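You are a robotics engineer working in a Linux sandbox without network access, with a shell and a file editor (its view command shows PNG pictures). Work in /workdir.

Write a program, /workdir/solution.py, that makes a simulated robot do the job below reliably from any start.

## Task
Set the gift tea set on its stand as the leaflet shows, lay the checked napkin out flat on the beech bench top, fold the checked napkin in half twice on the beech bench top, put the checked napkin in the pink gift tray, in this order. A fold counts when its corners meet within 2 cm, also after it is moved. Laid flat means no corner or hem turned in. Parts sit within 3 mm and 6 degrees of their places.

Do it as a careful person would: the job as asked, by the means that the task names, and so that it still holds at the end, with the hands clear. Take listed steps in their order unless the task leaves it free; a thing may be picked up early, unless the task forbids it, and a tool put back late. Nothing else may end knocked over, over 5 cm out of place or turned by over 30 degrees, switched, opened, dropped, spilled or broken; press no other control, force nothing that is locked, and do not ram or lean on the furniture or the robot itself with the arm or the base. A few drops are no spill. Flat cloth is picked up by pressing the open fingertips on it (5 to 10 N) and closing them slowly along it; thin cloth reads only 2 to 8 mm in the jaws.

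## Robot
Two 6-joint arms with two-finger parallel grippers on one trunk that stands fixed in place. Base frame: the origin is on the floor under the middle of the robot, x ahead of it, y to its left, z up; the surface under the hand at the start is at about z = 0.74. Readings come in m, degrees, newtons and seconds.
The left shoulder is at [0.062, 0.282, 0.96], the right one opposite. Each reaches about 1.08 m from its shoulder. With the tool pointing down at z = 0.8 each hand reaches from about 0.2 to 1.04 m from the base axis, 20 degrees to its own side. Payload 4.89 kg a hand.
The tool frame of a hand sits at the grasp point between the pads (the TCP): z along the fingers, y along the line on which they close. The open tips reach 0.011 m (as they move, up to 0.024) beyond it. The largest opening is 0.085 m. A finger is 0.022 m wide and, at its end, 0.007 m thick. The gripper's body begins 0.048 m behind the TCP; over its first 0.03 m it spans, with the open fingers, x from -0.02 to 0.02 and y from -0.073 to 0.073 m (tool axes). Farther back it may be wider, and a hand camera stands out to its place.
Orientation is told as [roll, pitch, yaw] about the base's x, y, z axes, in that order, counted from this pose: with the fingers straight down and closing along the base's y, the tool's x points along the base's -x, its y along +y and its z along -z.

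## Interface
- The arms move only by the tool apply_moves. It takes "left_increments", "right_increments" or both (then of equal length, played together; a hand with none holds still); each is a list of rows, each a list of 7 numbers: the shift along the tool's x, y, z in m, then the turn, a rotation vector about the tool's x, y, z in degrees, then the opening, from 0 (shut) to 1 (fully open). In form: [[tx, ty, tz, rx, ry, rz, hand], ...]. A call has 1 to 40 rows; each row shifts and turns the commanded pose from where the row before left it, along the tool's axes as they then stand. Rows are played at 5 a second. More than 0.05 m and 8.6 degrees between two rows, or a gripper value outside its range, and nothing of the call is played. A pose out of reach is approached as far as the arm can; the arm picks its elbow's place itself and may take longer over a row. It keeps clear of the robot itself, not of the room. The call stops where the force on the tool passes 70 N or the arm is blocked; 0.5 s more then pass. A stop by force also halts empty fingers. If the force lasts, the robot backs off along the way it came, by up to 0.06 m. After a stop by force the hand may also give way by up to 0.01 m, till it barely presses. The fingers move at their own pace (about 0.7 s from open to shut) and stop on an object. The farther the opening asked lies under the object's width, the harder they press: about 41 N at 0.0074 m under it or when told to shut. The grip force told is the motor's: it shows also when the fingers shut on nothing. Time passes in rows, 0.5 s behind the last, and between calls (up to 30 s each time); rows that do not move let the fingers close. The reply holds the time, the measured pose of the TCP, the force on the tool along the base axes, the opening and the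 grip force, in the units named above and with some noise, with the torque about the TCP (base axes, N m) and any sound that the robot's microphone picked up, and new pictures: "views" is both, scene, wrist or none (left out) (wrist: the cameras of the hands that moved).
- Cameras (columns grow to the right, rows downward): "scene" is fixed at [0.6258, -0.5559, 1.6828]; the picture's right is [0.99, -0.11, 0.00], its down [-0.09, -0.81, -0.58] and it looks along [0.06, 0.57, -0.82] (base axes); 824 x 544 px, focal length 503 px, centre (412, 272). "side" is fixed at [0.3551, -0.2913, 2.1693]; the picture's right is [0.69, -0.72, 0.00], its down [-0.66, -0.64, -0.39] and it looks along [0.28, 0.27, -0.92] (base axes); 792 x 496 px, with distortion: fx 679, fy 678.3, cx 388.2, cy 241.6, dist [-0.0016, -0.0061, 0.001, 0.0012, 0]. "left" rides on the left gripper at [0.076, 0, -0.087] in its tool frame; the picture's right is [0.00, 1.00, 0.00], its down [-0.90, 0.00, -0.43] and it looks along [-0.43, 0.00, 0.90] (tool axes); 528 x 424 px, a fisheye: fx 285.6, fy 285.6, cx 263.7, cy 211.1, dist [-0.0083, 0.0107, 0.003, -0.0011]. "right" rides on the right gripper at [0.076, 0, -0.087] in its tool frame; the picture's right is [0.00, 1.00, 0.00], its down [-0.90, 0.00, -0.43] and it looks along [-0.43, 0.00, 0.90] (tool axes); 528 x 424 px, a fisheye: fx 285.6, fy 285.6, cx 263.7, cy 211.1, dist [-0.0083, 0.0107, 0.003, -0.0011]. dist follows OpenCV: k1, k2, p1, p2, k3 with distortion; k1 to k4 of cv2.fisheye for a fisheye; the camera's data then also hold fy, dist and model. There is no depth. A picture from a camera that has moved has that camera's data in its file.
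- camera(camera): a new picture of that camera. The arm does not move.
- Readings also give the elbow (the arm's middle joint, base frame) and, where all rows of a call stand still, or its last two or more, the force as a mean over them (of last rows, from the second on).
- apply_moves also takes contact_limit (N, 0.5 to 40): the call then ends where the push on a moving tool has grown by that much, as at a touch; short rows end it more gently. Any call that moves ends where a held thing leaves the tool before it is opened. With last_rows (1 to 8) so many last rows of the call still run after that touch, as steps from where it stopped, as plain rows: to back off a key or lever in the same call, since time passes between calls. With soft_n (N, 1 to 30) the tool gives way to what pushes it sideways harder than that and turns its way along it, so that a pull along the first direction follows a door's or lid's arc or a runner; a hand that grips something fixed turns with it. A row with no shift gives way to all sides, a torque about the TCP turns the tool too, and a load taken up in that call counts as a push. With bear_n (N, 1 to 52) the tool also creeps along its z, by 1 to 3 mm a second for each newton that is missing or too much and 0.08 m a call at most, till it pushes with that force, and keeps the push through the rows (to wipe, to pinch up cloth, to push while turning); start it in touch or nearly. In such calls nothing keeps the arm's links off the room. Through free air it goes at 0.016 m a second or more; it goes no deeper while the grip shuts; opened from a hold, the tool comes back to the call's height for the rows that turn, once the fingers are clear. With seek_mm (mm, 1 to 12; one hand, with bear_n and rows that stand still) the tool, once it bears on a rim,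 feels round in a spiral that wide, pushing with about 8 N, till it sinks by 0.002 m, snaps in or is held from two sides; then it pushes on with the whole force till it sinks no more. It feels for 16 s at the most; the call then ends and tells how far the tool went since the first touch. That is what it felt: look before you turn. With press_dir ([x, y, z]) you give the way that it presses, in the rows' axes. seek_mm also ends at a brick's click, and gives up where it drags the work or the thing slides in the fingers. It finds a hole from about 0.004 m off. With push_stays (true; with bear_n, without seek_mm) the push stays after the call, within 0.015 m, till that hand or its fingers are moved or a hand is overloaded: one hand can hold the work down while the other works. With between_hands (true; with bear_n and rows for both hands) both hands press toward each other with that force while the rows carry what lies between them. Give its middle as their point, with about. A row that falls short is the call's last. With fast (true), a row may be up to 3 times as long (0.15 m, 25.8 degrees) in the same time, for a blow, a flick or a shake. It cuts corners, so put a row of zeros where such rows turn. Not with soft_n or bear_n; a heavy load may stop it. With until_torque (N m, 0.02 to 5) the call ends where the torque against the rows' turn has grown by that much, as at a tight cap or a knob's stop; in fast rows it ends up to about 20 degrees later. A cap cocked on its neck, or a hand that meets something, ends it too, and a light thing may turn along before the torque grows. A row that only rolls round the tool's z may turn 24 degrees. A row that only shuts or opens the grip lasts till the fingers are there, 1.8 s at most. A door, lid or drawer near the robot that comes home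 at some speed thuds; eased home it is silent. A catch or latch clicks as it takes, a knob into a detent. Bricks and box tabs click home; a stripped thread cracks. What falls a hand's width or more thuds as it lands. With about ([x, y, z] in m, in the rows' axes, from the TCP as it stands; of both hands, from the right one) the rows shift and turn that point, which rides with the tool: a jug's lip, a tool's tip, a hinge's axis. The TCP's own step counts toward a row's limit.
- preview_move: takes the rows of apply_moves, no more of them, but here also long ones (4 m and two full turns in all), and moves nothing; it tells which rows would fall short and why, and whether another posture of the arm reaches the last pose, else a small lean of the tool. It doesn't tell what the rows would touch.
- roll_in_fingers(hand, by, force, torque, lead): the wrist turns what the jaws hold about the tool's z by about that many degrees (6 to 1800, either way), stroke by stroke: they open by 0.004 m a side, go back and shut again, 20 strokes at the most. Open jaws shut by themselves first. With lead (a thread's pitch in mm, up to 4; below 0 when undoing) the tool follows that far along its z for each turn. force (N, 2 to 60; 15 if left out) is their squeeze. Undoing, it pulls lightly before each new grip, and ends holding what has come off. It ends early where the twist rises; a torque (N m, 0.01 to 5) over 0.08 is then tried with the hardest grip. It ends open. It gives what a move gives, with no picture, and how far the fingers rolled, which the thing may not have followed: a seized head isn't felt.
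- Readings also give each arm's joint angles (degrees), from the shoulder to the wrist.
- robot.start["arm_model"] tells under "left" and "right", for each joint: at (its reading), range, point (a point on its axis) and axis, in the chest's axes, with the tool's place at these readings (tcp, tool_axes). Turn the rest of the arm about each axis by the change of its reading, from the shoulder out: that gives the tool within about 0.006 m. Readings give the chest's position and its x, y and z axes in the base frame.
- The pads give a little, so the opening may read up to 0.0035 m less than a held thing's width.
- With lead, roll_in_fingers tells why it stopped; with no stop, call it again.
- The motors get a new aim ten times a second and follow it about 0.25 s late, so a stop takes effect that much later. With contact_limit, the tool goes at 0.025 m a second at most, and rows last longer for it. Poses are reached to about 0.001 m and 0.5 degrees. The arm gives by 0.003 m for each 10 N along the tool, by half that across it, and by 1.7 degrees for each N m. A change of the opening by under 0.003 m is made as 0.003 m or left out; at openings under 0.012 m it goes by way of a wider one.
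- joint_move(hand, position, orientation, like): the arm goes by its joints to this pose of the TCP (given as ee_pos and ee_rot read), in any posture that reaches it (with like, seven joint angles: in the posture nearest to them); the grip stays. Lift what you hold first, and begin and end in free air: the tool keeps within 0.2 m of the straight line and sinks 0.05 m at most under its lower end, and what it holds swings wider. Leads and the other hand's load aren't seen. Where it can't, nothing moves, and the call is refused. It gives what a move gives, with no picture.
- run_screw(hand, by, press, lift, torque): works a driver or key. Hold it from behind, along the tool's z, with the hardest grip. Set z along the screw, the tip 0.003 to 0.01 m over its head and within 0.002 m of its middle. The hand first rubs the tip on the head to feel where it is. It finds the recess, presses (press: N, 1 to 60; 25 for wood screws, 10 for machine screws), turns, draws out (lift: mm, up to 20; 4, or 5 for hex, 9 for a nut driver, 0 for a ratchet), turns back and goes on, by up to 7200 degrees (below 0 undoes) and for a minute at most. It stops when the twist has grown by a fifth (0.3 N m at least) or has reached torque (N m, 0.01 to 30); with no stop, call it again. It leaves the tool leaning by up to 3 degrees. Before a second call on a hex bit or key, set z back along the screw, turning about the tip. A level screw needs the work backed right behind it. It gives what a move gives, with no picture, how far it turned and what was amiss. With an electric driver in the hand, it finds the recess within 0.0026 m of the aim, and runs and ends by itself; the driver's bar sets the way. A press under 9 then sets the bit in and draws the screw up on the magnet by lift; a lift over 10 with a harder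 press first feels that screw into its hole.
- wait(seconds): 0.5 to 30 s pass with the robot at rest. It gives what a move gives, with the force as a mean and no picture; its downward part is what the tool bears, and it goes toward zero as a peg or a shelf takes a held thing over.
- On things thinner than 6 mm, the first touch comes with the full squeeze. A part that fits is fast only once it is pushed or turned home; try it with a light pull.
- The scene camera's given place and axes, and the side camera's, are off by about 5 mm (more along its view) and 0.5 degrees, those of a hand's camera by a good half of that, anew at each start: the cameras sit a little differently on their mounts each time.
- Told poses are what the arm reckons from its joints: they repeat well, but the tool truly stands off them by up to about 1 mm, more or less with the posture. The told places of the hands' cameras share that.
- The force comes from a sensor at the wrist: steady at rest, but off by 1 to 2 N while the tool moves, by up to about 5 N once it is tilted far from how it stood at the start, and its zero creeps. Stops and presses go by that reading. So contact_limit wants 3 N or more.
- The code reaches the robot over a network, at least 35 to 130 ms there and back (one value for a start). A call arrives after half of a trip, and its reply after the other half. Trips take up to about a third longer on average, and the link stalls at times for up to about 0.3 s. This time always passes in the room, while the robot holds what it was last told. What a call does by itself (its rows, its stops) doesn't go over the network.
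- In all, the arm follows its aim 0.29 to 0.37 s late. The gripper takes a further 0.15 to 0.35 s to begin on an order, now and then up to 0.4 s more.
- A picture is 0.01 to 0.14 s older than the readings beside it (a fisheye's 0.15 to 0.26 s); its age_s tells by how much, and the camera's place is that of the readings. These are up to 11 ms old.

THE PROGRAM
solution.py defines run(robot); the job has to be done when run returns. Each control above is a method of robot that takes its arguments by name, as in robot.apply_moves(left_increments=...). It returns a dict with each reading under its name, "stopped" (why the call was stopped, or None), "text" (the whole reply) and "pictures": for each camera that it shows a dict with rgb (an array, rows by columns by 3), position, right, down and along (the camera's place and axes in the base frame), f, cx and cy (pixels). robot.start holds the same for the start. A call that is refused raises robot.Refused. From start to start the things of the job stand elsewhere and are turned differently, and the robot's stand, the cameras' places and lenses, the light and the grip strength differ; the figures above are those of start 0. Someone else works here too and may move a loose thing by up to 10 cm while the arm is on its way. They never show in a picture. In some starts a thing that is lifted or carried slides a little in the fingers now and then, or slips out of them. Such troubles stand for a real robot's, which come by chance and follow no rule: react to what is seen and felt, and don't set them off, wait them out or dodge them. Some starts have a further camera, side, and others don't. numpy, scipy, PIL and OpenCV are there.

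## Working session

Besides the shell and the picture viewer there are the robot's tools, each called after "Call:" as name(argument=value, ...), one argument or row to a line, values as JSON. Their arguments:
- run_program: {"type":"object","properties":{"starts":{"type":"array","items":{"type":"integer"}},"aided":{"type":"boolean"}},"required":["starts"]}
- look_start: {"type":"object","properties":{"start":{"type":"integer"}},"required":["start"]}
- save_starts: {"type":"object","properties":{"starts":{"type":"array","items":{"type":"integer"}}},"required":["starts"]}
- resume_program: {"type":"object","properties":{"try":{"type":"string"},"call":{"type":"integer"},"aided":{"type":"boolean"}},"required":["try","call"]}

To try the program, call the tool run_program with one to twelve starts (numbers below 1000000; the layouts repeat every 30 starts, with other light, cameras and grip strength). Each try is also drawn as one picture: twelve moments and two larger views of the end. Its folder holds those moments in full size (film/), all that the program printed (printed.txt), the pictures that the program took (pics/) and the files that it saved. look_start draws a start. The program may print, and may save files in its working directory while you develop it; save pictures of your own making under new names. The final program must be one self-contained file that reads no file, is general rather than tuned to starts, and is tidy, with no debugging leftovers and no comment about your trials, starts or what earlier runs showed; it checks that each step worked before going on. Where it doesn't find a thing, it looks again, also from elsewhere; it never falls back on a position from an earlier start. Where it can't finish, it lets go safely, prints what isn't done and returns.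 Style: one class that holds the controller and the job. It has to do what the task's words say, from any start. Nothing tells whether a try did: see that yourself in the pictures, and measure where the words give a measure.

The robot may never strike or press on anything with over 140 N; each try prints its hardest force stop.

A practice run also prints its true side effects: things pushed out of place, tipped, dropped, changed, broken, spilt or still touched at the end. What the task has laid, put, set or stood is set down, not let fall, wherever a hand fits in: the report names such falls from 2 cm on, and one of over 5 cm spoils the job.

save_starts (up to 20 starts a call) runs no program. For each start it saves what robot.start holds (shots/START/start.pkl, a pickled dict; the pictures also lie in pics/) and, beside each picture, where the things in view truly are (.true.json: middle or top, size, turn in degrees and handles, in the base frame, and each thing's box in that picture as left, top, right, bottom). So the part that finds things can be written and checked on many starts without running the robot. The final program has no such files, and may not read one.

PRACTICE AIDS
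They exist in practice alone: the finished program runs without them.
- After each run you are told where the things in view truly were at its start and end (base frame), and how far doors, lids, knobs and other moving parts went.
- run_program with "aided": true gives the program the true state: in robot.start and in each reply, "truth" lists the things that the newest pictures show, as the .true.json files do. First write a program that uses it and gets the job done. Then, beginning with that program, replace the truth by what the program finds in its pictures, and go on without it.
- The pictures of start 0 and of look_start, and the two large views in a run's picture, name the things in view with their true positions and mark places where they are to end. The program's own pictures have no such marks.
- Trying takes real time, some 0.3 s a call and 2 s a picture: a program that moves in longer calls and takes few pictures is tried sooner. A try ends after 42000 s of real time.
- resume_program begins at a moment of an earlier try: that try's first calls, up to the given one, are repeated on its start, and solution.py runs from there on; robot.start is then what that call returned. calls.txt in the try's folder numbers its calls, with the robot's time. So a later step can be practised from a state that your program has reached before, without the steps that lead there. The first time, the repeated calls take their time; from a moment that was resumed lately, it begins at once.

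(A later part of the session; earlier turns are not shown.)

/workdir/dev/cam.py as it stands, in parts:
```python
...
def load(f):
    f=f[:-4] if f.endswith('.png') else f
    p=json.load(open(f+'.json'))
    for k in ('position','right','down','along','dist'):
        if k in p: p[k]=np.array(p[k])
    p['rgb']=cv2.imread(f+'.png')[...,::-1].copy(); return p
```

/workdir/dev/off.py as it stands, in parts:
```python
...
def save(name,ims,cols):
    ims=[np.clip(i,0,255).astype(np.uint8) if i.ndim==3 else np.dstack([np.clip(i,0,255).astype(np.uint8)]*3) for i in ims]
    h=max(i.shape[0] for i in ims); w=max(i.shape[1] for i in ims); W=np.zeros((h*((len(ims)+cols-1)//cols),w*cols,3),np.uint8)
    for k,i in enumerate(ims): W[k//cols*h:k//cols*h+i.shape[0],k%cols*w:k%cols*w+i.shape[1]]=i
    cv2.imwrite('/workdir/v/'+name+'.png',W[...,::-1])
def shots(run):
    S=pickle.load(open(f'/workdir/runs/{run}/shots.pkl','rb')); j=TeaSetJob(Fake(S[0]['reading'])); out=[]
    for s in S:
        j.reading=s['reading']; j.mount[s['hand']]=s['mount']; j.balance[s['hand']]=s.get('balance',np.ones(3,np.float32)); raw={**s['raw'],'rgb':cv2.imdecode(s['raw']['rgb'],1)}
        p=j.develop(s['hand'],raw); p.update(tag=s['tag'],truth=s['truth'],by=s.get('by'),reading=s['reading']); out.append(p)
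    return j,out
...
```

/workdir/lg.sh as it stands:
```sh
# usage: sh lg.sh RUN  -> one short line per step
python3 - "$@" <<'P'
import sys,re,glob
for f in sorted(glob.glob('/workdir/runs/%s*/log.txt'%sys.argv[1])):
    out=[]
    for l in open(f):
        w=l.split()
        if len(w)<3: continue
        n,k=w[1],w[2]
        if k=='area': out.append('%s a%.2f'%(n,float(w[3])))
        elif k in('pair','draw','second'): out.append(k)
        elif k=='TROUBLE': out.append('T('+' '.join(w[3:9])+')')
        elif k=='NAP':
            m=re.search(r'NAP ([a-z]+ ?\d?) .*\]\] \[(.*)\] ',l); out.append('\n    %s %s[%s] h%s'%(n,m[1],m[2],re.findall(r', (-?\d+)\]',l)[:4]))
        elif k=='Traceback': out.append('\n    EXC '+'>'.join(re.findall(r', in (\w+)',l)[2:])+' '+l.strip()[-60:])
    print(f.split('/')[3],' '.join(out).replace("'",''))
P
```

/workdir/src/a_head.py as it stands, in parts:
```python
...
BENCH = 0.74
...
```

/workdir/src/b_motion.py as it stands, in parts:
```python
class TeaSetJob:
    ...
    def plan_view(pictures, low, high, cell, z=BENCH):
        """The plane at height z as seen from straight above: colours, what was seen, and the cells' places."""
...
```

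Call:
run_program(
  starts=[0,2,7,13,19,24,25,28],
  aided=true,
)

```text
start 0: the program ran to its end; ended at 528 s after 216 calls; force stops 0; side effects: ts tray was pushed out of place; picture: runs/039_start0/film.png
truly, at the start (base frame, m): tea set stand middle [0.565, 0.295, 0.747], turned -86.0 degrees; gift teapot middle [0.808, 0.175, 0.757], turned 9.0 degrees; coiled teapot lid middle [0.752, 0.293, 0.759], turned -90.0 degrees; gift teacup middle [0.757, 0.474, 0.756], turned 49.0 degrees; gift teacup middle [0.673, 0.411, 0.764], turned -32.0 degrees; gift teacup middle [0.68, 0.241, 0.764], turned -102.0 degrees; gift teacup middle [0.789, 0.416, 0.764], turned 83.0 degrees; checked napkin middle [0.654, 0.094, 0.761], its own corners [[0.59, 0.073, 0.74], [0.684, 0.013, 0.745], [0.765, 0.105, 0.741], [0.559, 0.181, 0.741]], 34% lying open; beech bench top top [0.83, 0.245, 0.74], turned -90.0 degrees; tray top [0.625, -0.258, 0.744], turned -87.0 degrees; pink gift tray middle [0.625, -0.258, 0.751], turned -87.0 degrees; board of tea things middle [0.72, 0.345, 0.746], turned -90.0 degrees
truly, at the end (base frame, m): tea set stand middle [0.565, 0.295, 0.747], turned -86.0 degrees; gift teapot middle [0.85, 0.192, 0.756], turned 8.0 degrees; coiled teapot lid middle [0.752, 0.293, 0.759], turned -90.0 degrees; gift teacup middle [0.757, 0.474, 0.756], turned 49.0 degrees; gift teacup middle [0.673, 0.411, 0.764], turned -32.0 degrees; gift teacup middle [0.68, 0.241, 0.764], turned -102.0 degrees; gift teacup middle [0.789, 0.416, 0.764], turned 83.0 degrees; checked napkin middle [0.642, -0.054, 0.743], its own corners [[0.506, -0.068, 0.741], [0.763, -0.127, 0.743], [0.763, 0.065, 0.748], [0.5, 0.065, 0.741]], 72%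 lying open; beech bench top top [0.83, 0.245, 0.74], turned -90.0 degrees; tray top [1.005, -0.245, 0.744], turned -90.0 degrees; board of tea things middle [0.72, 0.345, 0.746], turned -90.0 degrees
Trouble('the napkin could not be laid flat')

start 2: the program ran to its end; ended at 557 s after 225 calls; force stops 0; side effects: ts tray was pushed out of place; ts tray is still touched; ts napkin is still touched; picture: runs/039_start2/film.png
truly, at the start (base frame, m): tea set stand middle [0.374, 0.34, 0.747], turned 99.0 degrees; gift teapot middle [0.643, 0.269, 0.777], turned -91.0 degrees; coiled teapot lid middle [0.614, 0.198, 0.759], turned -86.0 degrees; gift teacup middle [0.528, 0.294, 0.764], turned 89.0 degrees; gift teacup middle [0.592, 0.355, 0.764], turned -99.0 degrees; gift teacup middle [0.544, 0.217, 0.764], turned -86.0 degrees; gift teacup middle [0.569, 0.121, 0.758], turned 29.0 degrees; checked napkin middle [0.611, -0.058, 0.757], its own corners [[0.561, -0.061, 0.741], [0.651, -0.089, 0.741], [0.717, -0.043, 0.741], [0.518, 0.034, 0.741]], 31% lying open; beech bench top top [0.68, 0.145, 0.74], turned -90.0 degrees; tray top [0.445, -0.334, 0.744], turned -85.0 degrees; board of tea things middle [0.578, 0.248, 0.746], turned -86.0 degrees; pink gift tray middle [0.445, -0.334, 0.751], turned -85.0 degrees; tea set leaflet middle [0.867, 0.093, 0.873], turned -80.0 degrees
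truly, at the end (base frame, m): tea set stand middle [0.374, 0.34, 0.747], turned 99.0 degrees; gift teapot middle [0.643, 0.269, 0.777], turned -91.0 degrees; coiled teapot lid middle [0.614, 0.198, 0.759], turned -86.0 degrees; gift teacup middle [0.528, 0.294, 0.764], turned 89.0 degrees; gift teacup middle [0.592, 0.355, 0.764], turned -99.0 degrees; gift teacup middle [0.544, 0.217, 0.764], turned -86.0 degrees; gift teacup middle [0.569, 0.121, 0.758], turned 29.0 degrees; checked napkin middle [0.792, -0.344, 0.752], its own corners [[0.885, -0.463, 0.747], [0.856, -0.474, 0.743], [0.826, -0.213, 0.765], [0.831, -0.219, 0.766]], 45% lying open; beech bench top top [0.68, 0.145, 0.74], turned -90.0 degrees; tray top [0.792, -0.33, 0.744], turned -90.0 degrees; pink gift tray middle [0.792, -0.33, 0.751], turned -90.0 degrees; tea set leaflet middle [0.867, 0.093, 0.873], turned -80.0 degrees; board of tea things middle [0.578, 0.248, 0.746], turned -86.0 degrees
Trouble('the right hand fell short of its place')

start 7: the program ran to its end; ended at 406 s after 168 calls; force stops 0; side effects: ts tray was pushed out of place; picture: runs/039_start7/film.png
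truly, at the start (base frame, m): tea set stand middle [0.527, 0.438, 0.747], turned -99.0 degrees; gift teapot middle [0.864, 0.465, 0.761], turned -101.0 degrees; coiled teapot lid middle [0.826, 0.341, 0.748], turned -32.0 degrees; gift teacup middle [0.637, 0.512, 0.757], turned 57.0 degrees; gift teacup middle [0.789, 0.286, 0.764], turned 132.0 degrees; gift teacup middle [0.669, 0.371, 0.764], turned -177.0 degrees; gift teacup middle [0.745, 0.34, 0.764], turned -179.0 degrees; checked napkin middle [0.661, 0.104, 0.758], its own corners [[0.612, 0.091, 0.743], [0.716, 0.054, 0.741], [0.759, 0.141, 0.741], [0.572, 0.182, 0.741]], 27% lying open; beech bench top top [0.83, 0.295, 0.74], turned -90.0 degrees; tray top [0.655, -0.167, 0.744], turned -84.0 degrees; pink gift tray middle [0.655, -0.167, 0.751], turned -84.0 degrees; board of tea things middle [0.72, 0.395, 0.746], turned -90.0 degrees
truly, at the end (base frame, m): tea set stand middle [0.527, 0.438, 0.747], turned -99.0 degrees; gift teapot middle [0.864, 0.465, 0.761], turned -101.0 degrees; coiled teapot lid middle [0.826, 0.341, 0.748], turned -32.0 degrees; gift teacup middle [0.637, 0.512, 0.757], turned 57.0 degrees; gift teacup middle [0.789, 0.286, 0.764], turned 132.0 degrees; gift teacup middle [0.669, 0.371, 0.764], turned -177.0 degrees; gift teacup middle [0.745, 0.34, 0.764], turned -179.0 degrees; checked napkin middle [0.871, -0.198, 0.749], its own corners [[0.791, -0.144, 0.756], [0.804, -0.146, 0.749], [0.813, -0.129, 0.745], [0.806, -0.133, 0.745]], 25% lying open; beech bench top top [0.83, 0.295, 0.74], turned -90.0 degrees; tray top [0.878, -0.199, 0.744], turned -90.0 degrees; pink gift tray middle [0.878, -0.199, 0.751], turned -90.0 degrees; board of tea things middle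 [0.72, 0.395, 0.746], turned -90.0 degrees
Trouble("the napkin's edges do not meet")

start 13: the program ran to its end; ended at 597 s after 251 calls; force stops 0; side effects: ts tray was pushed out of place; picture: runs/039_start13/film.png
truly, at the start (base frame, m): tea set stand middle [0.565, 0.292, 0.747], turned -94.0 degrees; gift teapot middle [0.672, 0.179, 0.777], turned 79.0 degrees; coiled teapot lid middle [0.754, 0.228, 0.759], turned -94.0 degrees; gift teacup middle [0.738, 0.177, 0.764], turned 163.0 degrees; gift teacup middle [0.725, 0.318, 0.764], turned 24.0 degrees; gift teacup middle [0.648, 0.375, 0.758], turned -58.0 degrees; gift teacup middle [0.721, 0.396, 0.764], turned 40.0 degrees; checked napkin middle [0.717, -0.012, 0.759], its own corners [[0.619, -0.032, 0.741], [0.752, -0.046, 0.742], [0.805, -0.031, 0.741], [0.642, 0.077, 0.741]], 30% lying open; beech bench top top [0.83, 0.195, 0.74], turned -90.0 degrees; tray top [0.587, -0.202, 0.744], turned -95.0 degrees; pink gift tray middle [0.587, -0.202, 0.751], turned -95.0 degrees; board of tea things middle [0.725, 0.282, 0.746], turned -94.0 degrees
truly, at the end (base frame, m): tea set stand middle [0.565, 0.292, 0.747], turned -94.0 degrees; gift teapot middle [0.672, 0.179, 0.777], turned 79.0 degrees; coiled teapot lid middle [0.754, 0.228, 0.759], turned -94.0 degrees; gift teacup middle [0.738, 0.177, 0.764], turned 163.0 degrees; gift teacup middle [0.725, 0.318, 0.764], turned 24.0 degrees; gift teacup middle [0.648, 0.375, 0.758], turned -58.0 degrees; gift teacup middle [0.721, 0.396, 0.764], turned 40.0 degrees; checked napkin middle [0.647, -0.067, 0.741], its own corners [[0.778, 0.082, 0.745], [0.515, 0.056, 0.753], [0.509, -0.214, 0.745], [0.784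, -0.186, 0.749]], 96% lying open; beech bench top top [0.83, 0.195, 0.74], turned -90.0 degrees; tray top [1.004, -0.298, 0.744], turned -90.0 degrees; board of tea things middle [0.725, 0.282, 0.746], turned -94.0 degrees; tea set leaflet middle [1.008, 0.141, 0.873], turned -95.0 degrees; pink gift tray middle [1.004, -0.298, 0.751], turned -90.0 degrees
Trouble('the napkin could not be laid flat')

start 19: the program ran to its end; ended at 525 s after 220 calls; force stops 0; side effects: ts tray was pushed out of place; picture: runs/039_start19/film.png
truly, at the start (base frame, m): tea set stand middle [0.37, 0.16, 0.747], turned -87.0 degrees; gift teapot middle [0.672, 0.07, 0.756], turned 71.0 degrees; coiled teapot lid middle [0.602, 0.143, 0.759], turned -90.0 degrees; gift teacup middle [0.601, 0.212, 0.764], turned -160.0 degrees; gift teacup middle [0.533, 0.206, 0.764], turned -1.0 degrees; gift teacup middle [0.651, 0.316, 0.758], turned -141.0 degrees; gift teacup middle [0.534, 0.142, 0.764], turned -44.0 degrees; checked napkin middle [0.527, -0.059, 0.76], its own corners [[0.471, -0.066, 0.741], [0.57, -0.075, 0.741], [0.639, -0.041, 0.741], [0.446, 0.038, 0.741]], 28% lying open; beech bench top top [0.68, 0.095, 0.74], turned -90.0 degrees; tray top [0.482, -0.384, 0.744], turned -82.0 degrees; board of tea things middle [0.57, 0.195, 0.746], turned -90.0 degrees; tea set leaflet middle [0.872, 0.0, 0.873], turned -104.0 degrees; pink gift tray middle [0.482, -0.384, 0.751], turned -82.0 degrees
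truly, at the end (base frame, m): tea set stand middle [0.37, 0.16, 0.747], turned -87.0 degrees; gift teapot middle [0.672, 0.071, 0.756], turned 74.0 degrees; coiled teapot lid middle [0.602, 0.143, 0.759], turned -90.0 degrees; gift teacup middle [0.601, 0.212, 0.764], turned -160.0 degrees; gift teacup middle [0.533, 0.206, 0.764], turned -1.0 degrees; gift teacup middle [0.534, 0.142, 0.764], turned -44.0 degrees; checked napkin middle [0.514, -0.2, 0.741], its own corners [[0.645, -0.053, 0.744], [0.664, -0.335, 0.741], [0.377, -0.349, 0.741], [0.37, -0.069, 0.744]], 98% lying open; beech bench top top [0.68, 0.095, 0.74], turned -90.0 degrees; tray top [0.854, -0.395, 0.744], turned -90.0 degrees; board of tea things middle [0.57, 0.195, 0.746], turned -90.0 degrees
Trouble('the napkin could not be laid flat')

start 24: the program ran to its end; ended at 540 s after 231 calls; force stops 0; side effects: ts tray was pushed out of place; picture: runs/039_start24/film.png
truly, at the start (base frame, m): tea set stand middle [0.536, 0.322, 0.747], turned 58.0 degrees; gift teapot middle [0.759, 0.503, 0.758], turned 4.0 degrees; coiled teapot lid middle [0.752, 0.293, 0.759], turned -90.0 degrees; gift teacup middle [0.639, 0.463, 0.758], turned 51.0 degrees; gift teacup middle [0.743, 0.349, 0.764], turned 95.0 degrees; gift teacup middle [0.684, 0.41, 0.764], turned 173.0 degrees; gift teacup middle [0.739, 0.237, 0.764], turned -19.0 degrees; checked napkin middle [0.656, 0.107, 0.758], its own corners [[0.598, 0.101, 0.741], [0.677, 0.03, 0.743], [0.755, 0.092, 0.741], [0.591, 0.214, 0.741]], 29% lying open; beech bench top top [0.83, 0.245, 0.74], turned -90.0 degrees; tray top [0.621, -0.122, 0.744], turned -100.0 degrees; pink gift tray middle [0.621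, -0.122, 0.751], turned -100.0 degrees; board of tea things middle [0.72, 0.345, 0.746], turned -90.0 degrees
truly, at the end (base frame, m): tea set stand middle [0.536, 0.322, 0.747], turned 58.0 degrees; gift teapot middle [0.759, 0.503, 0.758], turned 4.0 degrees; coiled teapot lid middle [0.752, 0.293, 0.759], turned -90.0 degrees; gift teacup middle [0.639, 0.463, 0.758], turned 51.0 degrees; gift teacup middle [0.743, 0.349, 0.764], turned 95.0 degrees; gift teacup middle [0.684, 0.41, 0.764], turned 173.0 degrees; gift teacup middle [0.739, 0.237, 0.764], turned -19.0 degrees; checked napkin middle [0.651, -0.024, 0.742], its own corners [[0.787, -0.168, 0.746], [0.788, 0.11, 0.741], [0.51, 0.126, 0.743], [0.512, -0.151, 0.75]], 97% lying open; beech bench top top [0.83, 0.245, 0.74], turned -90.0 degrees; tray top [1.004, -0.248, 0.744], turned -90.0 degrees; pink gift tray middle [1.004, -0.248, 0.751], turned -90.0 degrees; board of tea things middle [0.72, 0.345, 0.746], turned -90.0 degrees; tea set leaflet middle [1.052, 0.262, 0.873], turned -79.0 degrees
Trouble('the napkin could not be laid flat')

start 25: the program ran to its end; ended at 428 s after 173 calls; force stops 0; side effects: ts tray was pushed out of place; picture: runs/039_start25/film.png
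truly, at the start (base frame, m): tea set stand middle [0.497, 0.329, 0.747], turned -74.0 degrees; gift teapot middle [0.717, 0.409, 0.777], turned -6.0 degrees; coiled teapot lid middle [0.702, 0.343, 0.759], turned -90.0 degrees; gift teacup middle [0.733, 0.521, 0.758], turned -39.0 degrees; gift teacup middle [0.634, 0.425, 0.764], turned -90.0 degrees; gift teacup middle [0.634, 0.367, 0.764], turned -90.0 degrees; gift teacup middle [0.587, 0.485, 0.757], turned -62.0 degrees; checked napkin middle [0.652, 0.143, 0.757], its own corners [[0.586, 0.147, 0.741], [0.7, 0.094, 0.744], [0.76, 0.119, 0.741], [0.587, 0.24, 0.741]], 29% lying open; beech bench top top [0.78, 0.295, 0.74], turned -90.0 degrees; tray top [0.589, -0.106, 0.744], turned -98.0 degrees; pink gift tray middle [0.589, -0.106, 0.751], turned -98.0 degrees; board of tea things middle [0.67, 0.395, 0.746], turned -90.0 degrees
truly, at the end (base frame, m): tea set stand middle [0.497, 0.329, 0.747], turned -74.0 degrees; gift teapot middle [0.717, 0.409, 0.777], turned -6.0 degrees; coiled teapot lid middle [0.702, 0.343, 0.759], turned -90.0 degrees; gift teacup middle [0.733, 0.521, 0.758], turned -39.0 degrees; gift teacup middle [0.634, 0.425, 0.764], turned -90.0 degrees; gift teacup middle [0.634, 0.367, 0.764], turned -90.0 degrees; gift teacup middle [0.587, 0.485, 0.757], turned -62.0 degrees; checked napkin middle [0.807, -0.198, 0.752], its own corners [[0.761, -0.136, 0.745], [0.736, -0.144, 0.745], [0.758, -0.153, 0.754], [0.761, -0.127, 0.774]], 24% lying open; beech bench top top [0.78, 0.295, 0.74], turned -90.0 degrees; tray top [0.819, -0.198, 0.744], turned -90.0 degrees; pink gift tray middle [0.819, -0.198, 0.751], turned -90.0 degrees; board of tea things middle [0.67,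 0.395, 0.746], turned -90.0 degrees
Trouble("the napkin's edges do not meet")

start 28: the program ran to its end; ended at 827 s after 349 calls; force stops 0; side effects: none; picture: runs/039_start28/film.png
truly, at the start (base frame, m): tea set stand middle [0.428, 0.209, 0.747], turned 63.0 degrees; gift teapot middle [0.673, 0.247, 0.777], turned 81.0 degrees; coiled teapot lid middle [0.652, 0.143, 0.759], turned -90.0 degrees; gift teacup middle [0.607, 0.299, 0.764], turned -57.0 degrees; gift teacup middle [0.565, 0.219, 0.764], turned 109.0 degrees; gift teacup middle [0.559, 0.102, 0.764], turned -131.0 degrees; gift teacup middle [0.68, 0.067, 0.757], turned -21.0 degrees; checked napkin middle [0.522, -0.105, 0.757], its own corners [[0.467, -0.111, 0.742], [0.541, -0.181, 0.742], [0.617, -0.102, 0.741], [0.444, -0.004, 0.741]], 28% lying open; beech bench top top [0.73, 0.095, 0.74], turned -90.0 degrees; tray top [0.522, -0.372, 0.744], turned -102.0 degrees; board of tea things middle [0.62, 0.195, 0.746], turned -90.0 degrees; pink gift tray middle [0.522, -0.372, 0.751], turned -102.0 degrees; tea set leaflet middle [0.928, -0.029, 0.873], turned -83.0 degrees
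truly, at the end (base frame, m): tea set stand middle [0.428, 0.209, 0.747], turned 63.0 degrees; gift teapot middle [0.673, 0.247, 0.777], turned 81.0 degrees; coiled teapot lid middle [0.652, 0.143, 0.759], turned -90.0 degrees; gift teacup middle [0.607, 0.299, 0.764], turned -57.0 degrees; gift teacup middle [0.565, 0.219, 0.764], turned 109.0 degrees; gift teacup middle [0.559, 0.102, 0.764], turned -131.0 degrees; gift teacup middle [0.68, 0.067, 0.757], turned -21.0 degrees; checked napkin middle [0.53, -0.355, 0.75], its own corners [[0.45, -0.3, 0.75], [0.455, -0.305, 0.749], [0.474, -0.273, 0.747], [0.532, -0.28, 0.761]], 27% lying open; beech bench top top [0.73, 0.095, 0.74], turned -90.0 degrees; tray top [0.522, -0.374, 0.744], turned -90.0 degrees; pink gift tray middle [0.522, -0.374, 0.751], turned -90.0 degrees; board of tea things middle [0.62, 0.195, 0.746], turned -90.0 degrees
Trouble("the napkin's edges do not meet")
```

```bash
cd /workdir; sh lg.sh 039
```

```text
039_start0 #19 a0.33 draw second #50 a0.95 #60 a0.95 #66 a0.96 
    #67 flat[282, 285, 286, 288, 395, 412] h[9, 1, 8, 1] 
    #77 released[7, 17, 277, 283, 289, 295] h[5, 1, 1, 4] 
    #91 released[11, 16, 16, 24, 38, 39] h[6, 1, 1, 4] T(the napkins edges do not meet) #96 a0.26 draw T(no second corner is in reach) #108 a0.22 draw second #142 a0.61 draw second #176 a0.45 draw T(no second corner is in reach) #188 a0.30 draw second 
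    EXC lay_out  flat")<run_path>.Trouble: the napkin could not be laid flat
039_start13 #19 a0.28 draw second #53 a0.42 draw second #85 a0.39 draw second #117 a0.35 draw second #151 a0.65 draw second #185 a0.94 #200 a0.94 #207 a0.94 #214 a0.94 pair #239 a0.93 
    EXC lay_out  flat")<run_path>.Trouble: the napkin could not be laid flat
039_start19 #19 a0.27 draw second #53 a0.93 #64 a0.95 pair #91 a0.95 #105 a0.95 
    #106 flat[279, 281, 283, 285, 393, 404] h[1, 1, 2, 3] 
    #116 released[3, 10, 279, 282, 288, 291] h[4, 4, 4, 6] 
    #129 released[9, 9, 11, 18, 19, 27] h[1, 1, 9, 9] T(the napkins edges do not meet) #134 a0.25 draw T(no second corner is in reach) #146 a0.21 draw second #181 a0.68 pair #202 a0.95 #216 a0.95 
    EXC lay_out  flat")<run_path>.Trouble: the napkin could not be laid flat
039_start2 #19 a0.30 draw second #53 a0.89 pair #78 a0.95 #90 a0.95 
    #91 flat[283, 284, 289, 292, 405, 407] h[1, 12, 7, 1] 
    #101 released[19, 27, 279, 283, 286, 292] h[1, 11, 1, 1] 
    #115 released[16, 18, 20, 28, 30, 43] h[2, 10, 4, 1] T(the napkins edges do not meet) #120 a0.28 draw second #154 a0.50 pair #179 a0.95 #191 a0.96 
    #192 flat[282, 283, 285, 286, 397, 406] h[5, 1, 1, 1] 
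    #202 released[7, 15, 273, 275, 287, 289] h[9, 3, 2, 2] T(the napkins edges do not meet) 
    EXC load_tray>follow>move ")<run_path>.Trouble: the right hand fell short of its place
039_start24 #19 a0.28 draw second #52 a0.93 pair #73 a0.95 #83 a0.95 
    #84 flat[279, 280, 283, 287, 393, 405] h[1, 5, 7, 1] 
    #94 released[3, 14, 280, 283, 292, 295] h[1, 1, 1, 2] T(the napkins edges do not meet) #100 a0.47 draw second #136 a0.55 draw second #170 a0.49 draw second #200 a0.88 pair #223 a0.94 
    EXC lay_out  flat")<run_path>.Trouble: the napkin could not be laid flat
039_start25 #19 a0.28 draw second T(a pinch came up empty None) #38 a0.42 pair #59 a0.95 #69 a0.95 #75 a0.95 #81 a0.95 pair #106 a0.95 #123 a0.97 
    #124 flat[278, 281, 282, 286, 392, 405] h[1, 2, 1, 12] 
    #135 released[5, 17, 279, 280, 290, 291] h[2, 2, 4, 15] 
    #149 released[6, 11, 12, 18, 21, 25] h[1, 1, 6, 17] 
    #171 loaded[19, 25, 26, 30, 33, 42] h[5, 5, 14, 34] 
    EXC see_folded not meet")<run_path>.Trouble: the napkins edges do not meet
039_start28 #19 a0.27 draw second #53 a0.41 draw second #87 a0.49 draw second #117 a0.93 pair #140 a0.95 #152 a0.96 
    #153 flat[276, 281, 283, 283, 397, 398] h[1, 8, 8, 1] 
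    #163 released[5, 22, 278, 283, 288, 293] h[6, 1, 1, 6] 
    #176 released[4, 35, 35, 36, 39, 40] h[3, 2, 1, 3] T(the napkins edges do not meet) #181 a0.27 draw second #213 a0.23 draw second #262 a0.61 draw second #290 a0.96 #301 a0.96 
    #302 flat[273, 279, 280, 287, 390, 402] h[5, 4, 5, 12] 
    #312 released[14, 27, 271, 271, 292, 293] h[1, 1, 8, 13] 
    #325 released[13, 14, 20, 30, 30, 37] h[1, 5, 3, 13] T(the napkins edges do not meet) 
    #347 loaded[7, 36, 37, 60, 82, 85] h[10, 9, 7, 21] 
    EXC see_folded not meet")<run_path>.Trouble: the napkins edges do not meet
039_start7 #19 a0.26 draw second #54 a0.53 pair #77 a0.85 pair #102 a0.95 #119 a0.98 
    #120 flat[280, 282, 283, 284, 393, 406] h[1, 3, 4, 4] 
    #130 released[10, 12, 275, 283, 284, 292] h[8, 3, 10, 8] 
    #144 released[8, 9, 11, 11, 14, 17] h[9, 7, 1, 1] 
    #166 loaded[8, 14, 15, 20, 22, 29] h[16, 9, 5, 5] 
    EXC see_folded not meet")<run_path>.Trouble: the napkins edges do not meet
```

```bash
cd /workdir && for s in 0 19 2 24 25 28 7; do echo == $s; grep -hE "NAP|folded|flat " runs/039_start$s/log.txt | sed -E "s/ +/ /g; s/, 0.742 \]/]/g; s/'//g; s/0\.(...)./\1/g; s/(bay: [0-9]{3})[0-9]+/\1/" | cut -d' ' -f2- | cut -c1-260; done
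```

```text
== 0
#66 flat [[ 798 127 742] [ 503 131 742] [ 507-161 742] [ 796 -167 742]]
#67 NAP flat [[507, 127, 9], [511, -158, 1], [793, -170, 8], [795, 116, 1]] [282, 285, 286, 288, 395, 412] 0.99
#77 NAP released [[501, 27, 5], [513, 15, 1], [796, 17, 1], [790, 19, 4]] [7, 17, 277, 283, 289, 295] 0.49
#81 shot 15 left look/see_napkin/see_folded ([[501, 27, 5], [513, 15, 1], [796, 17, 1], [790, 19, 4]], 0.49)
#81 folded {points: ([[ 803, 024], [ 503, 027], [ 503, -121], [ 800, -112]]), lack: ([013, 000, 002, 003]), bay: 003, sides: ([299, 148, 297, 137])}
#91 NAP released [[569, 22, 6], [574, 13, 1], [584, 25, 1], [603, 39, 4]] [11, 16, 16, 24, 38, 39] 0.27
#94 shot 18 right look/see_napkin/see_folded ([[569, 22, 6], [574, 13, 1], [584, 25, 1], [603, 39, 4]], 0.27)
#94 folded {points: ([[ 729, 036], [ 574, 043], [ 576, -128], [ 721, -113]]), lack: ([007, 020, 005, 003]), bay: 003, sides: ([155, 171, 146, 150])}
== 19
#105 flat [[ 629 -038742] [ 338 -053 742] [ 349 -349 742] [ 640 -332 742]]
#106 NAP flat [[626, -44, 1], [637, -325, 1], [353, -342, 2], [344, -63, 3]] [279, 281, 283, 285, 393, 404] 0.98
#116 NAP released [[639, -114, 4], [636, -115, 4], [348, -128, 4], [357, -123, 6]] [3, 10, 279, 282, 288, 291] 0.5
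#119 shot 18 right look/see_napkin/see_folded ([[639, -114, 4], [636, -115, 4], [348, -128, 4], [357, -123, 6]], 0.5)
#119 folded {points: ([[ 640, -107], [ 343, -114], [ 351, -264], [ 647, -252]]), lack: ([007, 017, 002, 000]), bay: 002, sides: ([297, 150, 295, 144])}
#129 NAP released [[436, -104, 1], [427, -107, 1], [432, -101, 9], [450, -96, 9]] [9, 9, 11, 18, 19, 27] 0.26
#132 shot 21 right look/see_napkin/see_folded ([[436, -104, 1], [427, -107, 1], [432, -101, 9], [450, -96, 9]], 0.26)
#132 folded {points: ([[ 428, -084], [ 416, -248], [ 564, -247], [ 575, -103]]), lack: ([018, 012, 003, 001]), bay: 005, sides: ([164, 147, 143, 148])}
== 2
#90 flat [[ 357045 742] [ 351 -248742] [ 641 -248 742] [ 650 045 742]]
#91 NAP flat [[640, 39, 1], [356, 43, 12], [353, -249, 7], [642, -244, 1]] [283, 284, 289, 292, 405, 407] 0.98
#101 NAP released [[652, -37, 1], [366, -25, 11], [360, -49, 1], [643, -54, 1]] [19, 27, 279, 283, 286, 292] 0.52
#105 shot 17 left look/see_napkin/see_folded ([[652, -37, 1], [366, -25, 11], [360, -49, 1], [643, -54, 1]], 0.52)
#105 folded {points: ([[ 360, -023], [ 359, -177], [ 652, -182], [ 661, -027]]), lack: ([003, 004, 005, 015]), bay: 006, sides: ([153, 293, 156, 300])}
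#115 NAP released [[445, -11, 2], [430, -22, 10], [429, -51, 4], [436, -37, 1]] [16, 18, 20, 28, 30, 43] 0.29
#118 shot 20 right look/see_napkin/see_folded ([[445, -11, 2], [430, -22, 10], [429, -51, 4], [436, -37, 1]], 0.29)
#118 folded {points: ([[ 571, -002], [ 427, -007], [ 436, -181], [ 583, -168]]), lack: ([001, 013, 006, 007]), bay: 002, sides: ([144, 174, 148, 165])}
#191 flat [[ 352 064 742] [ 350 -230 742] [ 641 -231 742] [ 646 063 742]]
#192 NAP flat [[643, 56, 5], [641, -227, 1], [356, -231, 1], [357, 51, 1]] [282, 283, 285, 286, 397, 406] 0.97
#202 NAP released [[645, -28, 9], [643, -32, 3], [356, -32, 2], [370, -38, 2]] [7, 15, 273, 275, 287, 289] 0.48
#206 shot 32 left look/see_napkin/see_folded ([[645, -28, 9], [643, -32, 3], [356, -32, 2], [370, -38, 2]], 0.48)
#206 folded {points: ([[ 648, -022], [ 353, -021], [ 351, -172], [ 650, -158]]), lack: ([005, 013, 003, 003]), bay: 004, sides: ([295, 151, 299, 136])}
#225 Traceback (most recent call last): File "solution.py", line 1195, in run try: main(j) ~~~~^^^ File "solution.py", line 1207, in main a=j.load_tray(P); j.nap(loaded); j.see_folded(a,(NAPKIN/2,NAPKIN/2)) File "solution.py", line 1146, in load_tray self.foll
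== 24
#83 flat [[ 781 116742] [ 490 098 742] [ 504 -194 742] [ 795 -177 742]]
#84 NAP flat [[776, 107, 1], [790, -172, 5], [504, -193, 7], [494, 87, 1]] [279, 280, 283, 287, 393, 405] 0.99
#94 NAP released [[790, 30, 1], [787, 30, 1], [495, 21, 1], [507, 28, 2]] [3, 14, 280, 283, 292, 295] 0.48
#98 shot 17 left look/see_napkin/see_folded ([[790, 30, 1], [787, 30, 1], [495, 21, 1], [507, 28, 2]], 0.48)
#98 folded {points: ([[ 794, 035], [ 493, 037], [ 498, -114], [ 793, -099]]), lack: ([012, 016, 002, 002]), bay: 008, sides: ([301, 151, 295, 135])}
== 25
#123 flat [[ 751 108 742] [ 458 099 742] [ 463 -197 742] [ 756 -187 742]]
#124 NAP flat [[743, 103, 1], [752, -179, 2], [466, -192, 1], [466, 89, 12]] [278, 281, 282, 286, 392, 405] 1.0
#135 NAP released [[738, 41, 2], [737, 36, 2], [447, 30, 4], [458, 37, 15]] [5, 17, 279, 280, 290, 291] 0.49
#139 shot 24 left look/see_napkin/see_folded ([[738, 41, 2], [737, 36, 2], [447, 30, 4], [458, 37, 15]], 0.49)
#139 folded {points: ([[ 744, 046], [ 439, 043], [ 446, -105], [ 738, -091]]), lack: ([012, 015, 000, 000]), bay: 002, sides: ([304, 149, 292, 137])}
#149 NAP released [[533, 46, 1], [526, 36, 1], [526, 39, 6], [542, 47, 17]] [6, 11, 12, 18, 21, 25] 0.25
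#152 shot 27 right look/see_napkin/see_folded ([[533, 46, 1], [526, 36, 1], [526, 39, 6], [542, 47, 17]], 0.25)
#152 folded {points: ([[ 67  052], [ 529, 053], [ 519, -097], [ 667, -094]]), lack: ([002, 010, 004, 007]), bay: 002, sides: ([140, 150, 147, 147])}
#171 NAP loaded [[761, -136, 5], [736, -144, 5], [758, -153, 14], [761, -127, 34]] [19, 25, 26, 30, 33, 42] 0.24
#173 shot 31 right look/see_napkin/see_folded ([[761, -136, 5], [736, -144, 5], [758, -153, 14], [761, -127, 34]], 0.24)
#173 folded {points: ([[ 868, -125], [ 738, -121], [ 739, -272], [ 886, -269]]), lack: ([002, 017, 002, 006]), bay: 003, sides: ([130, 151, 147, 144])}
#173 Traceback (most recent call last): File "solution.py", line 1195, in run try: main(j) ~~~~^^^ File "solution.py", line 1207, in main a=j.load_tray(P); j.nap(loaded); j.see_folded(a,(NAPKIN/2,NAPKIN/2)) ~~~~~~~~~~~~^^^^^^^^^^^^^^^^^^^^^^^ File "solution.py
== 28
#152 flat [[ 695 014 742] [ 406 004 742] [ 416 -289 742] [ 711 -280 742]]
#153 NAP flat [[405, -3, 1], [688, 4, 8], [698, -272, 8], [417, -286, 1]] [276, 281, 283, 283, 397, 398] 0.98
#163 NAP released [[402, -79, 6], [685, -85, 1], [694, -105, 1], [407, -80, 6]] [5, 22, 278, 283, 288, 293] 0.51
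#66 shot 26 right look/see_napkin/see_folded ([[402, -79, 6], [685, -85, 1], [694, -105, 1], [407, -80, 6]], 0.51)
#66 folded {points: ([[ 398, -069], [ 394, -214], [ 691, -228], [ 695, -075]]), lack: ([006, 001, 000, 014]), bay: 001, sides: ([144, 297, 153, 296])}
#176 NAP released [[474, -70, 3], [505, -95, 2], [473, -109, 1], [476, -74, 3]] [4, 35, 35, 36, 39, 40] 0.28
#179 shot 29 right look/see_napkin/see_folded ([[474, -70, 3], [505, -95, 2], [473, -109, 1], [476, -74, 3]], 0.28)
#179 folded {points: ([[ 469, -065], [ 456, -243], [ 622, -215], [ 618, -073]]), lack: ([006, 032, 005, 001]), bay: 001, sides: ([177, 168, 141, 149])}
#301 flat [[ 683 007 742] [ 392 005 742] [ 388 -287 742] [ 684 -286 742]]
#302 NAP flat [[395, -283, 5], [682, -278, 4], [679, 1, 5], [406, -3, 12]] [273, 279, 280, 287, 390, 402] 0.99
#312 NAP released [[394, -93, 1], [686, -88, 1], [686, -76, 8], [415, -82, 13]] [14, 27, 271, 271, 292, 293] 0.49
#315 shot 46 right look/see_napkin/see_folded ([[394, -93, 1], [686, -88, 1], [686, -76, 8], [415, -82, 13]], 0.49)
#315 folded {points: ([[ 389, -071], [ 397, -212], [ 692, -214], [ 693, -069]]), lack: ([017, 016, 000, 010]), bay: 006, sides: ([141, 295, 144, 304])}
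#325 NAP released [[473, -92, 1], [473, -105, 5], [488, -79, 3], [495, -76, 13]] [13, 14, 20, 30, 30, 37] 0.27
#328 shot 49 right look/see_napkin/see_folded ([[473, -92, 1], [473, -105, 5], [488, -79, 3], [495, -76, 13]], 0.27)
#328 folded {points: ([[ 625, -069], [ 469, -070], [ 469, -238], [ 623, -218]]), lack: ([004, 017, 017, 004]), bay: 001, sides: ([156, 167, 155, 148])}
#347 NAP loaded [[450, -300, 10], [455, -305, 9], [474, -273, 7], [532, -280, 21]] [7, 36, 37, 60, 82, 85] 0.27
#349 shot 53 right look/see_napkin/see_folded ([[450, -300, 10], [455, -305, 9], [474, -273, 7], [532, -280, 21]], 0.27)
#349 folded {points: ([[ 448, -264], [ 447, -427], [ 595, -429], [ 607, -280]]), lack: ([026, 012, 003, 003]), bay: 007, sides: ([163, 147, 150, 159])}
#349 Traceback (most recent call last): File "solution.py", line 1195, in run try: main(j) ~~~~^^^ File "solution.py", line 1207, in main a=j.load_tray(P); j.nap(loaded); j.see_folded(a,(NAPKIN/2,NAPKIN/2)) ~~~~~~~~~~~~^^^^^^^^^^^^^^^^^^^^^^^ File "solution.py
== 7
#119 flat [[ 808125 742] [ 510 119 742] [ 513 -178 742] [ 810 -170 742]]
#120 NAP flat [[521, -175, 1], [517, 109, 3], [800, 120, 4], [803, -160, 4]] [280, 282, 283, 284, 393, 406] 0.99
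#130 NAP released [[504, 57, 8], [512, 60, 3], [796, 60, 10], [787, 53, 8]] [10, 12, 275, 283, 284, 292] 0.51
#134 shot 21 right look/see_napkin/see_folded ([[504, 57, 8], [512, 60, 3], [796, 60, 10], [787, 53, 8]], 0.51)
#134 folded {points: ([[ 501, 071], [ 500, -074], [ 797, -079], [ 804, 065]]), lack: ([011, 001, 000, 007]), bay: 004, sides: ([145, 297, 145, 303])}
#144 NAP released [[581, 54, 9], [579, 47, 7], [593, 55, 1], [585, 48, 1]] [8, 9, 11, 11, 14, 17] 0.25
#147 shot 24 right look/see_napkin/see_folded ([[581, 54, 9], [579, 47, 7], [593, 55, 1], [585, 48, 1]], 0.25)
#147 folded {points: ([[ 721, 068], [ 575, 057], [ 587, -093], [ 729, -075]]), lack: ([001, 010, 004, 005]), bay: 003, sides: ([147, 151, 143, 144])}
#166 NAP loaded [[791, -144, 16], [804, -146, 9], [813, -129, 5], [806, -133, 5]] [8, 14, 15, 20, 22, 29] 0.25
#168 shot 28 right look/see_napkin/see_folded ([[791, -144, 16], [804, -146, 9], [813, -129, 5], [806, -133, 5]], 0.25)
#168 folded {points: ([[ 949, -120], [ 787, -130], [ 808, -287], [ 94  -263]]), lack: ([008, 016, 005, 002]), bay: 003, sides: ([161, 158, 133, 143])}
#168 Traceback (most recent call last): File "solution.py", line 1195, in run try: main(j) ~~~~^^^ File "solution.py", line 1207, in main a=j.load_tray(P); j.nap(loaded); j.see_folded(a,(NAPKIN/2,NAPKIN/2)) ~~~~~~~~~~~~^^^^^^^^^^^^^^^^^^^^^^^ File "solution.py
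```

```bash
cd /workdir && cat > dev/t_folded.py <<'E'
exec(open('/workdir/dev/off.py').read())
ims=[]
for run in sys.argv[1:]:
    j,P=shots(run); k0=[i for i,p in enumerate(P) if p['by'][0]=='fold'][0]
    sel=[P[k0-1]]+[p for p in P if 'see_folded' in p['by']][:2]
    for p in sel:
        n=p['truth'].get('checked napkin')
        if not n: continue
        C=np.array(n[0]['own_corners']); c=np.array(n[0]['middle']); h=0.17
        im,_,_=j.plan_view([p],c-h,c+h,0.0009,BENCH+0.002); im=np.ascontiguousarray(np.clip(im[::-1,::-1]*190/np.percentile(im,90),0,255).astype(np.uint8))
        for k,o in enumerate(C): cv2.circle(im,(int((c[1]+h-o[1])/0.0009),int((c[0]+h-o[0])/0.0009)),3,[(255,0,0),(255,255,0),(0,255,0),(255,0,255)][k],-1)
        ims.append(im)
save('sc',[ims[i*3+k] for k in range(3) for i in range(len(ims)//3)],len(ims)//3)
E
python3 dev/t_folded.py 039_start0 039_start2 039_start28 039_start19
```

```text
Traceback (most recent call last):
  File "/workdir/dev/t_folded.py", line 9, in <module>
    C=np.array(n[0]['own_corners']); c=np.array(n[0]['middle']); h=0.17
                                                ~~~~^^^^^^^^^^
KeyError: 'middle'
```

View /workdir/v/sc.png

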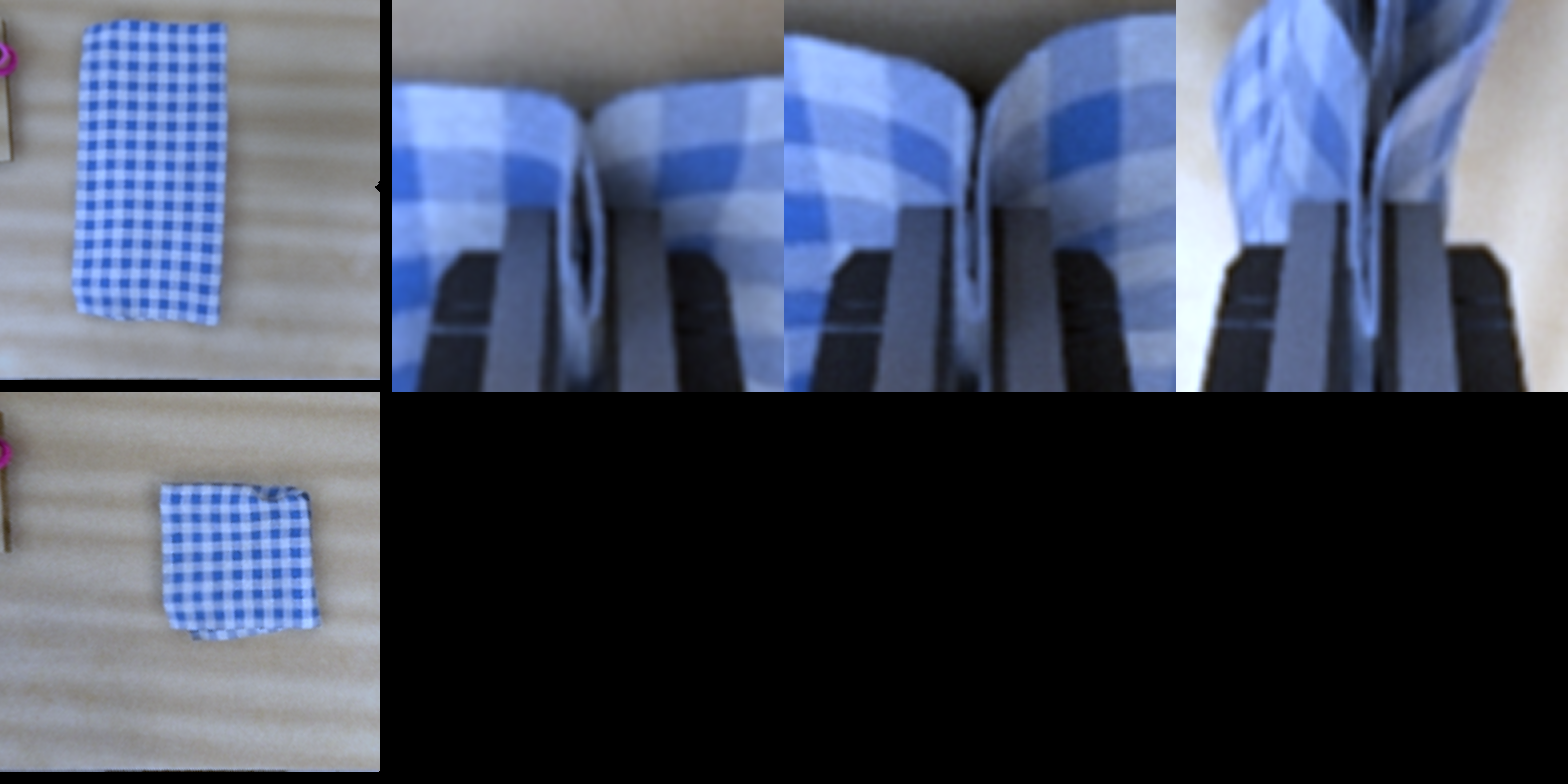

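```bash
cd /workdir && python3 - <<'E'
exec(open('/workdir/dev/off.py').read())
S=pickle.load(open('runs/039_start0/shots.pkl','rb')); print(S[15]['truth']['checked napkin']); print(S[1]['truth'].get('gift teacup',[0])[0], S[2]['truth'].get('gift teapot'), S[2]['truth'].get('coiled teapot lid'), S[0]['truth'].get('tea set stand'))
E
sed -i "s/c=np.array(n\[0\]\['middle'\])/c=np.array(n[0]['center'] if 'center' in n[0] else n[0]['centre'] if 'centre' in n[0] else n[0]['position'])/" dev/t_folded.py; python3 dev/t_folded.py 039_start0 039_start2 039_start28 039_start19
```

```text
[{'name': 'checked napkin', 'centre': [0.652, -0.046, 0.742], 'corners': [[0.501, 0.027, 0.745], [0.505, -0.12, 0.752], [0.797, -0.115, 0.742], [0.796, 0.017, 0.741]], 'top_z': 0.762, 'own_corners': [[0.501, 0.027, 0.745], [0.513, 0.015, 0.741], [0.796, 0.017, 0.741], [0.79, 0.019, 0.744]], 'lies_open': 0.49}]
{'name': 'gift teacup', 'centre': [0.757, 0.474, 0.756], 'size': [0.033, 0.03, 0.023], 'yaw': 49.0, 'tilt': 42, 'foot_top_z': [0.733, 0.779]} [{'name': 'gift teapot', 'centre': [0.808, 0.175, 0.757], 'size': [0.069, 0.037, 0.047], 'yaw': 9.0, 'tilt': 93, 'foot_top_z': [0.73, 0.783]}] [{'name': 'coiled teapot lid', 'centre': [0.752, 0.293, 0.759], 'size': [0.023, 0.023, 0.026], 'yaw': -90.0, 'tilt': 0, 'foot_top_z': [0.746, 0.772]}] [{'name': 'tea set stand', 'centre': [0.565, 0.295, 0.747], 'size': [0.2, 0.116, 0.014], 'yaw': -86.0, 'tilt': 0, 'foot_top_z': [0.74, 0.754]}]
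```

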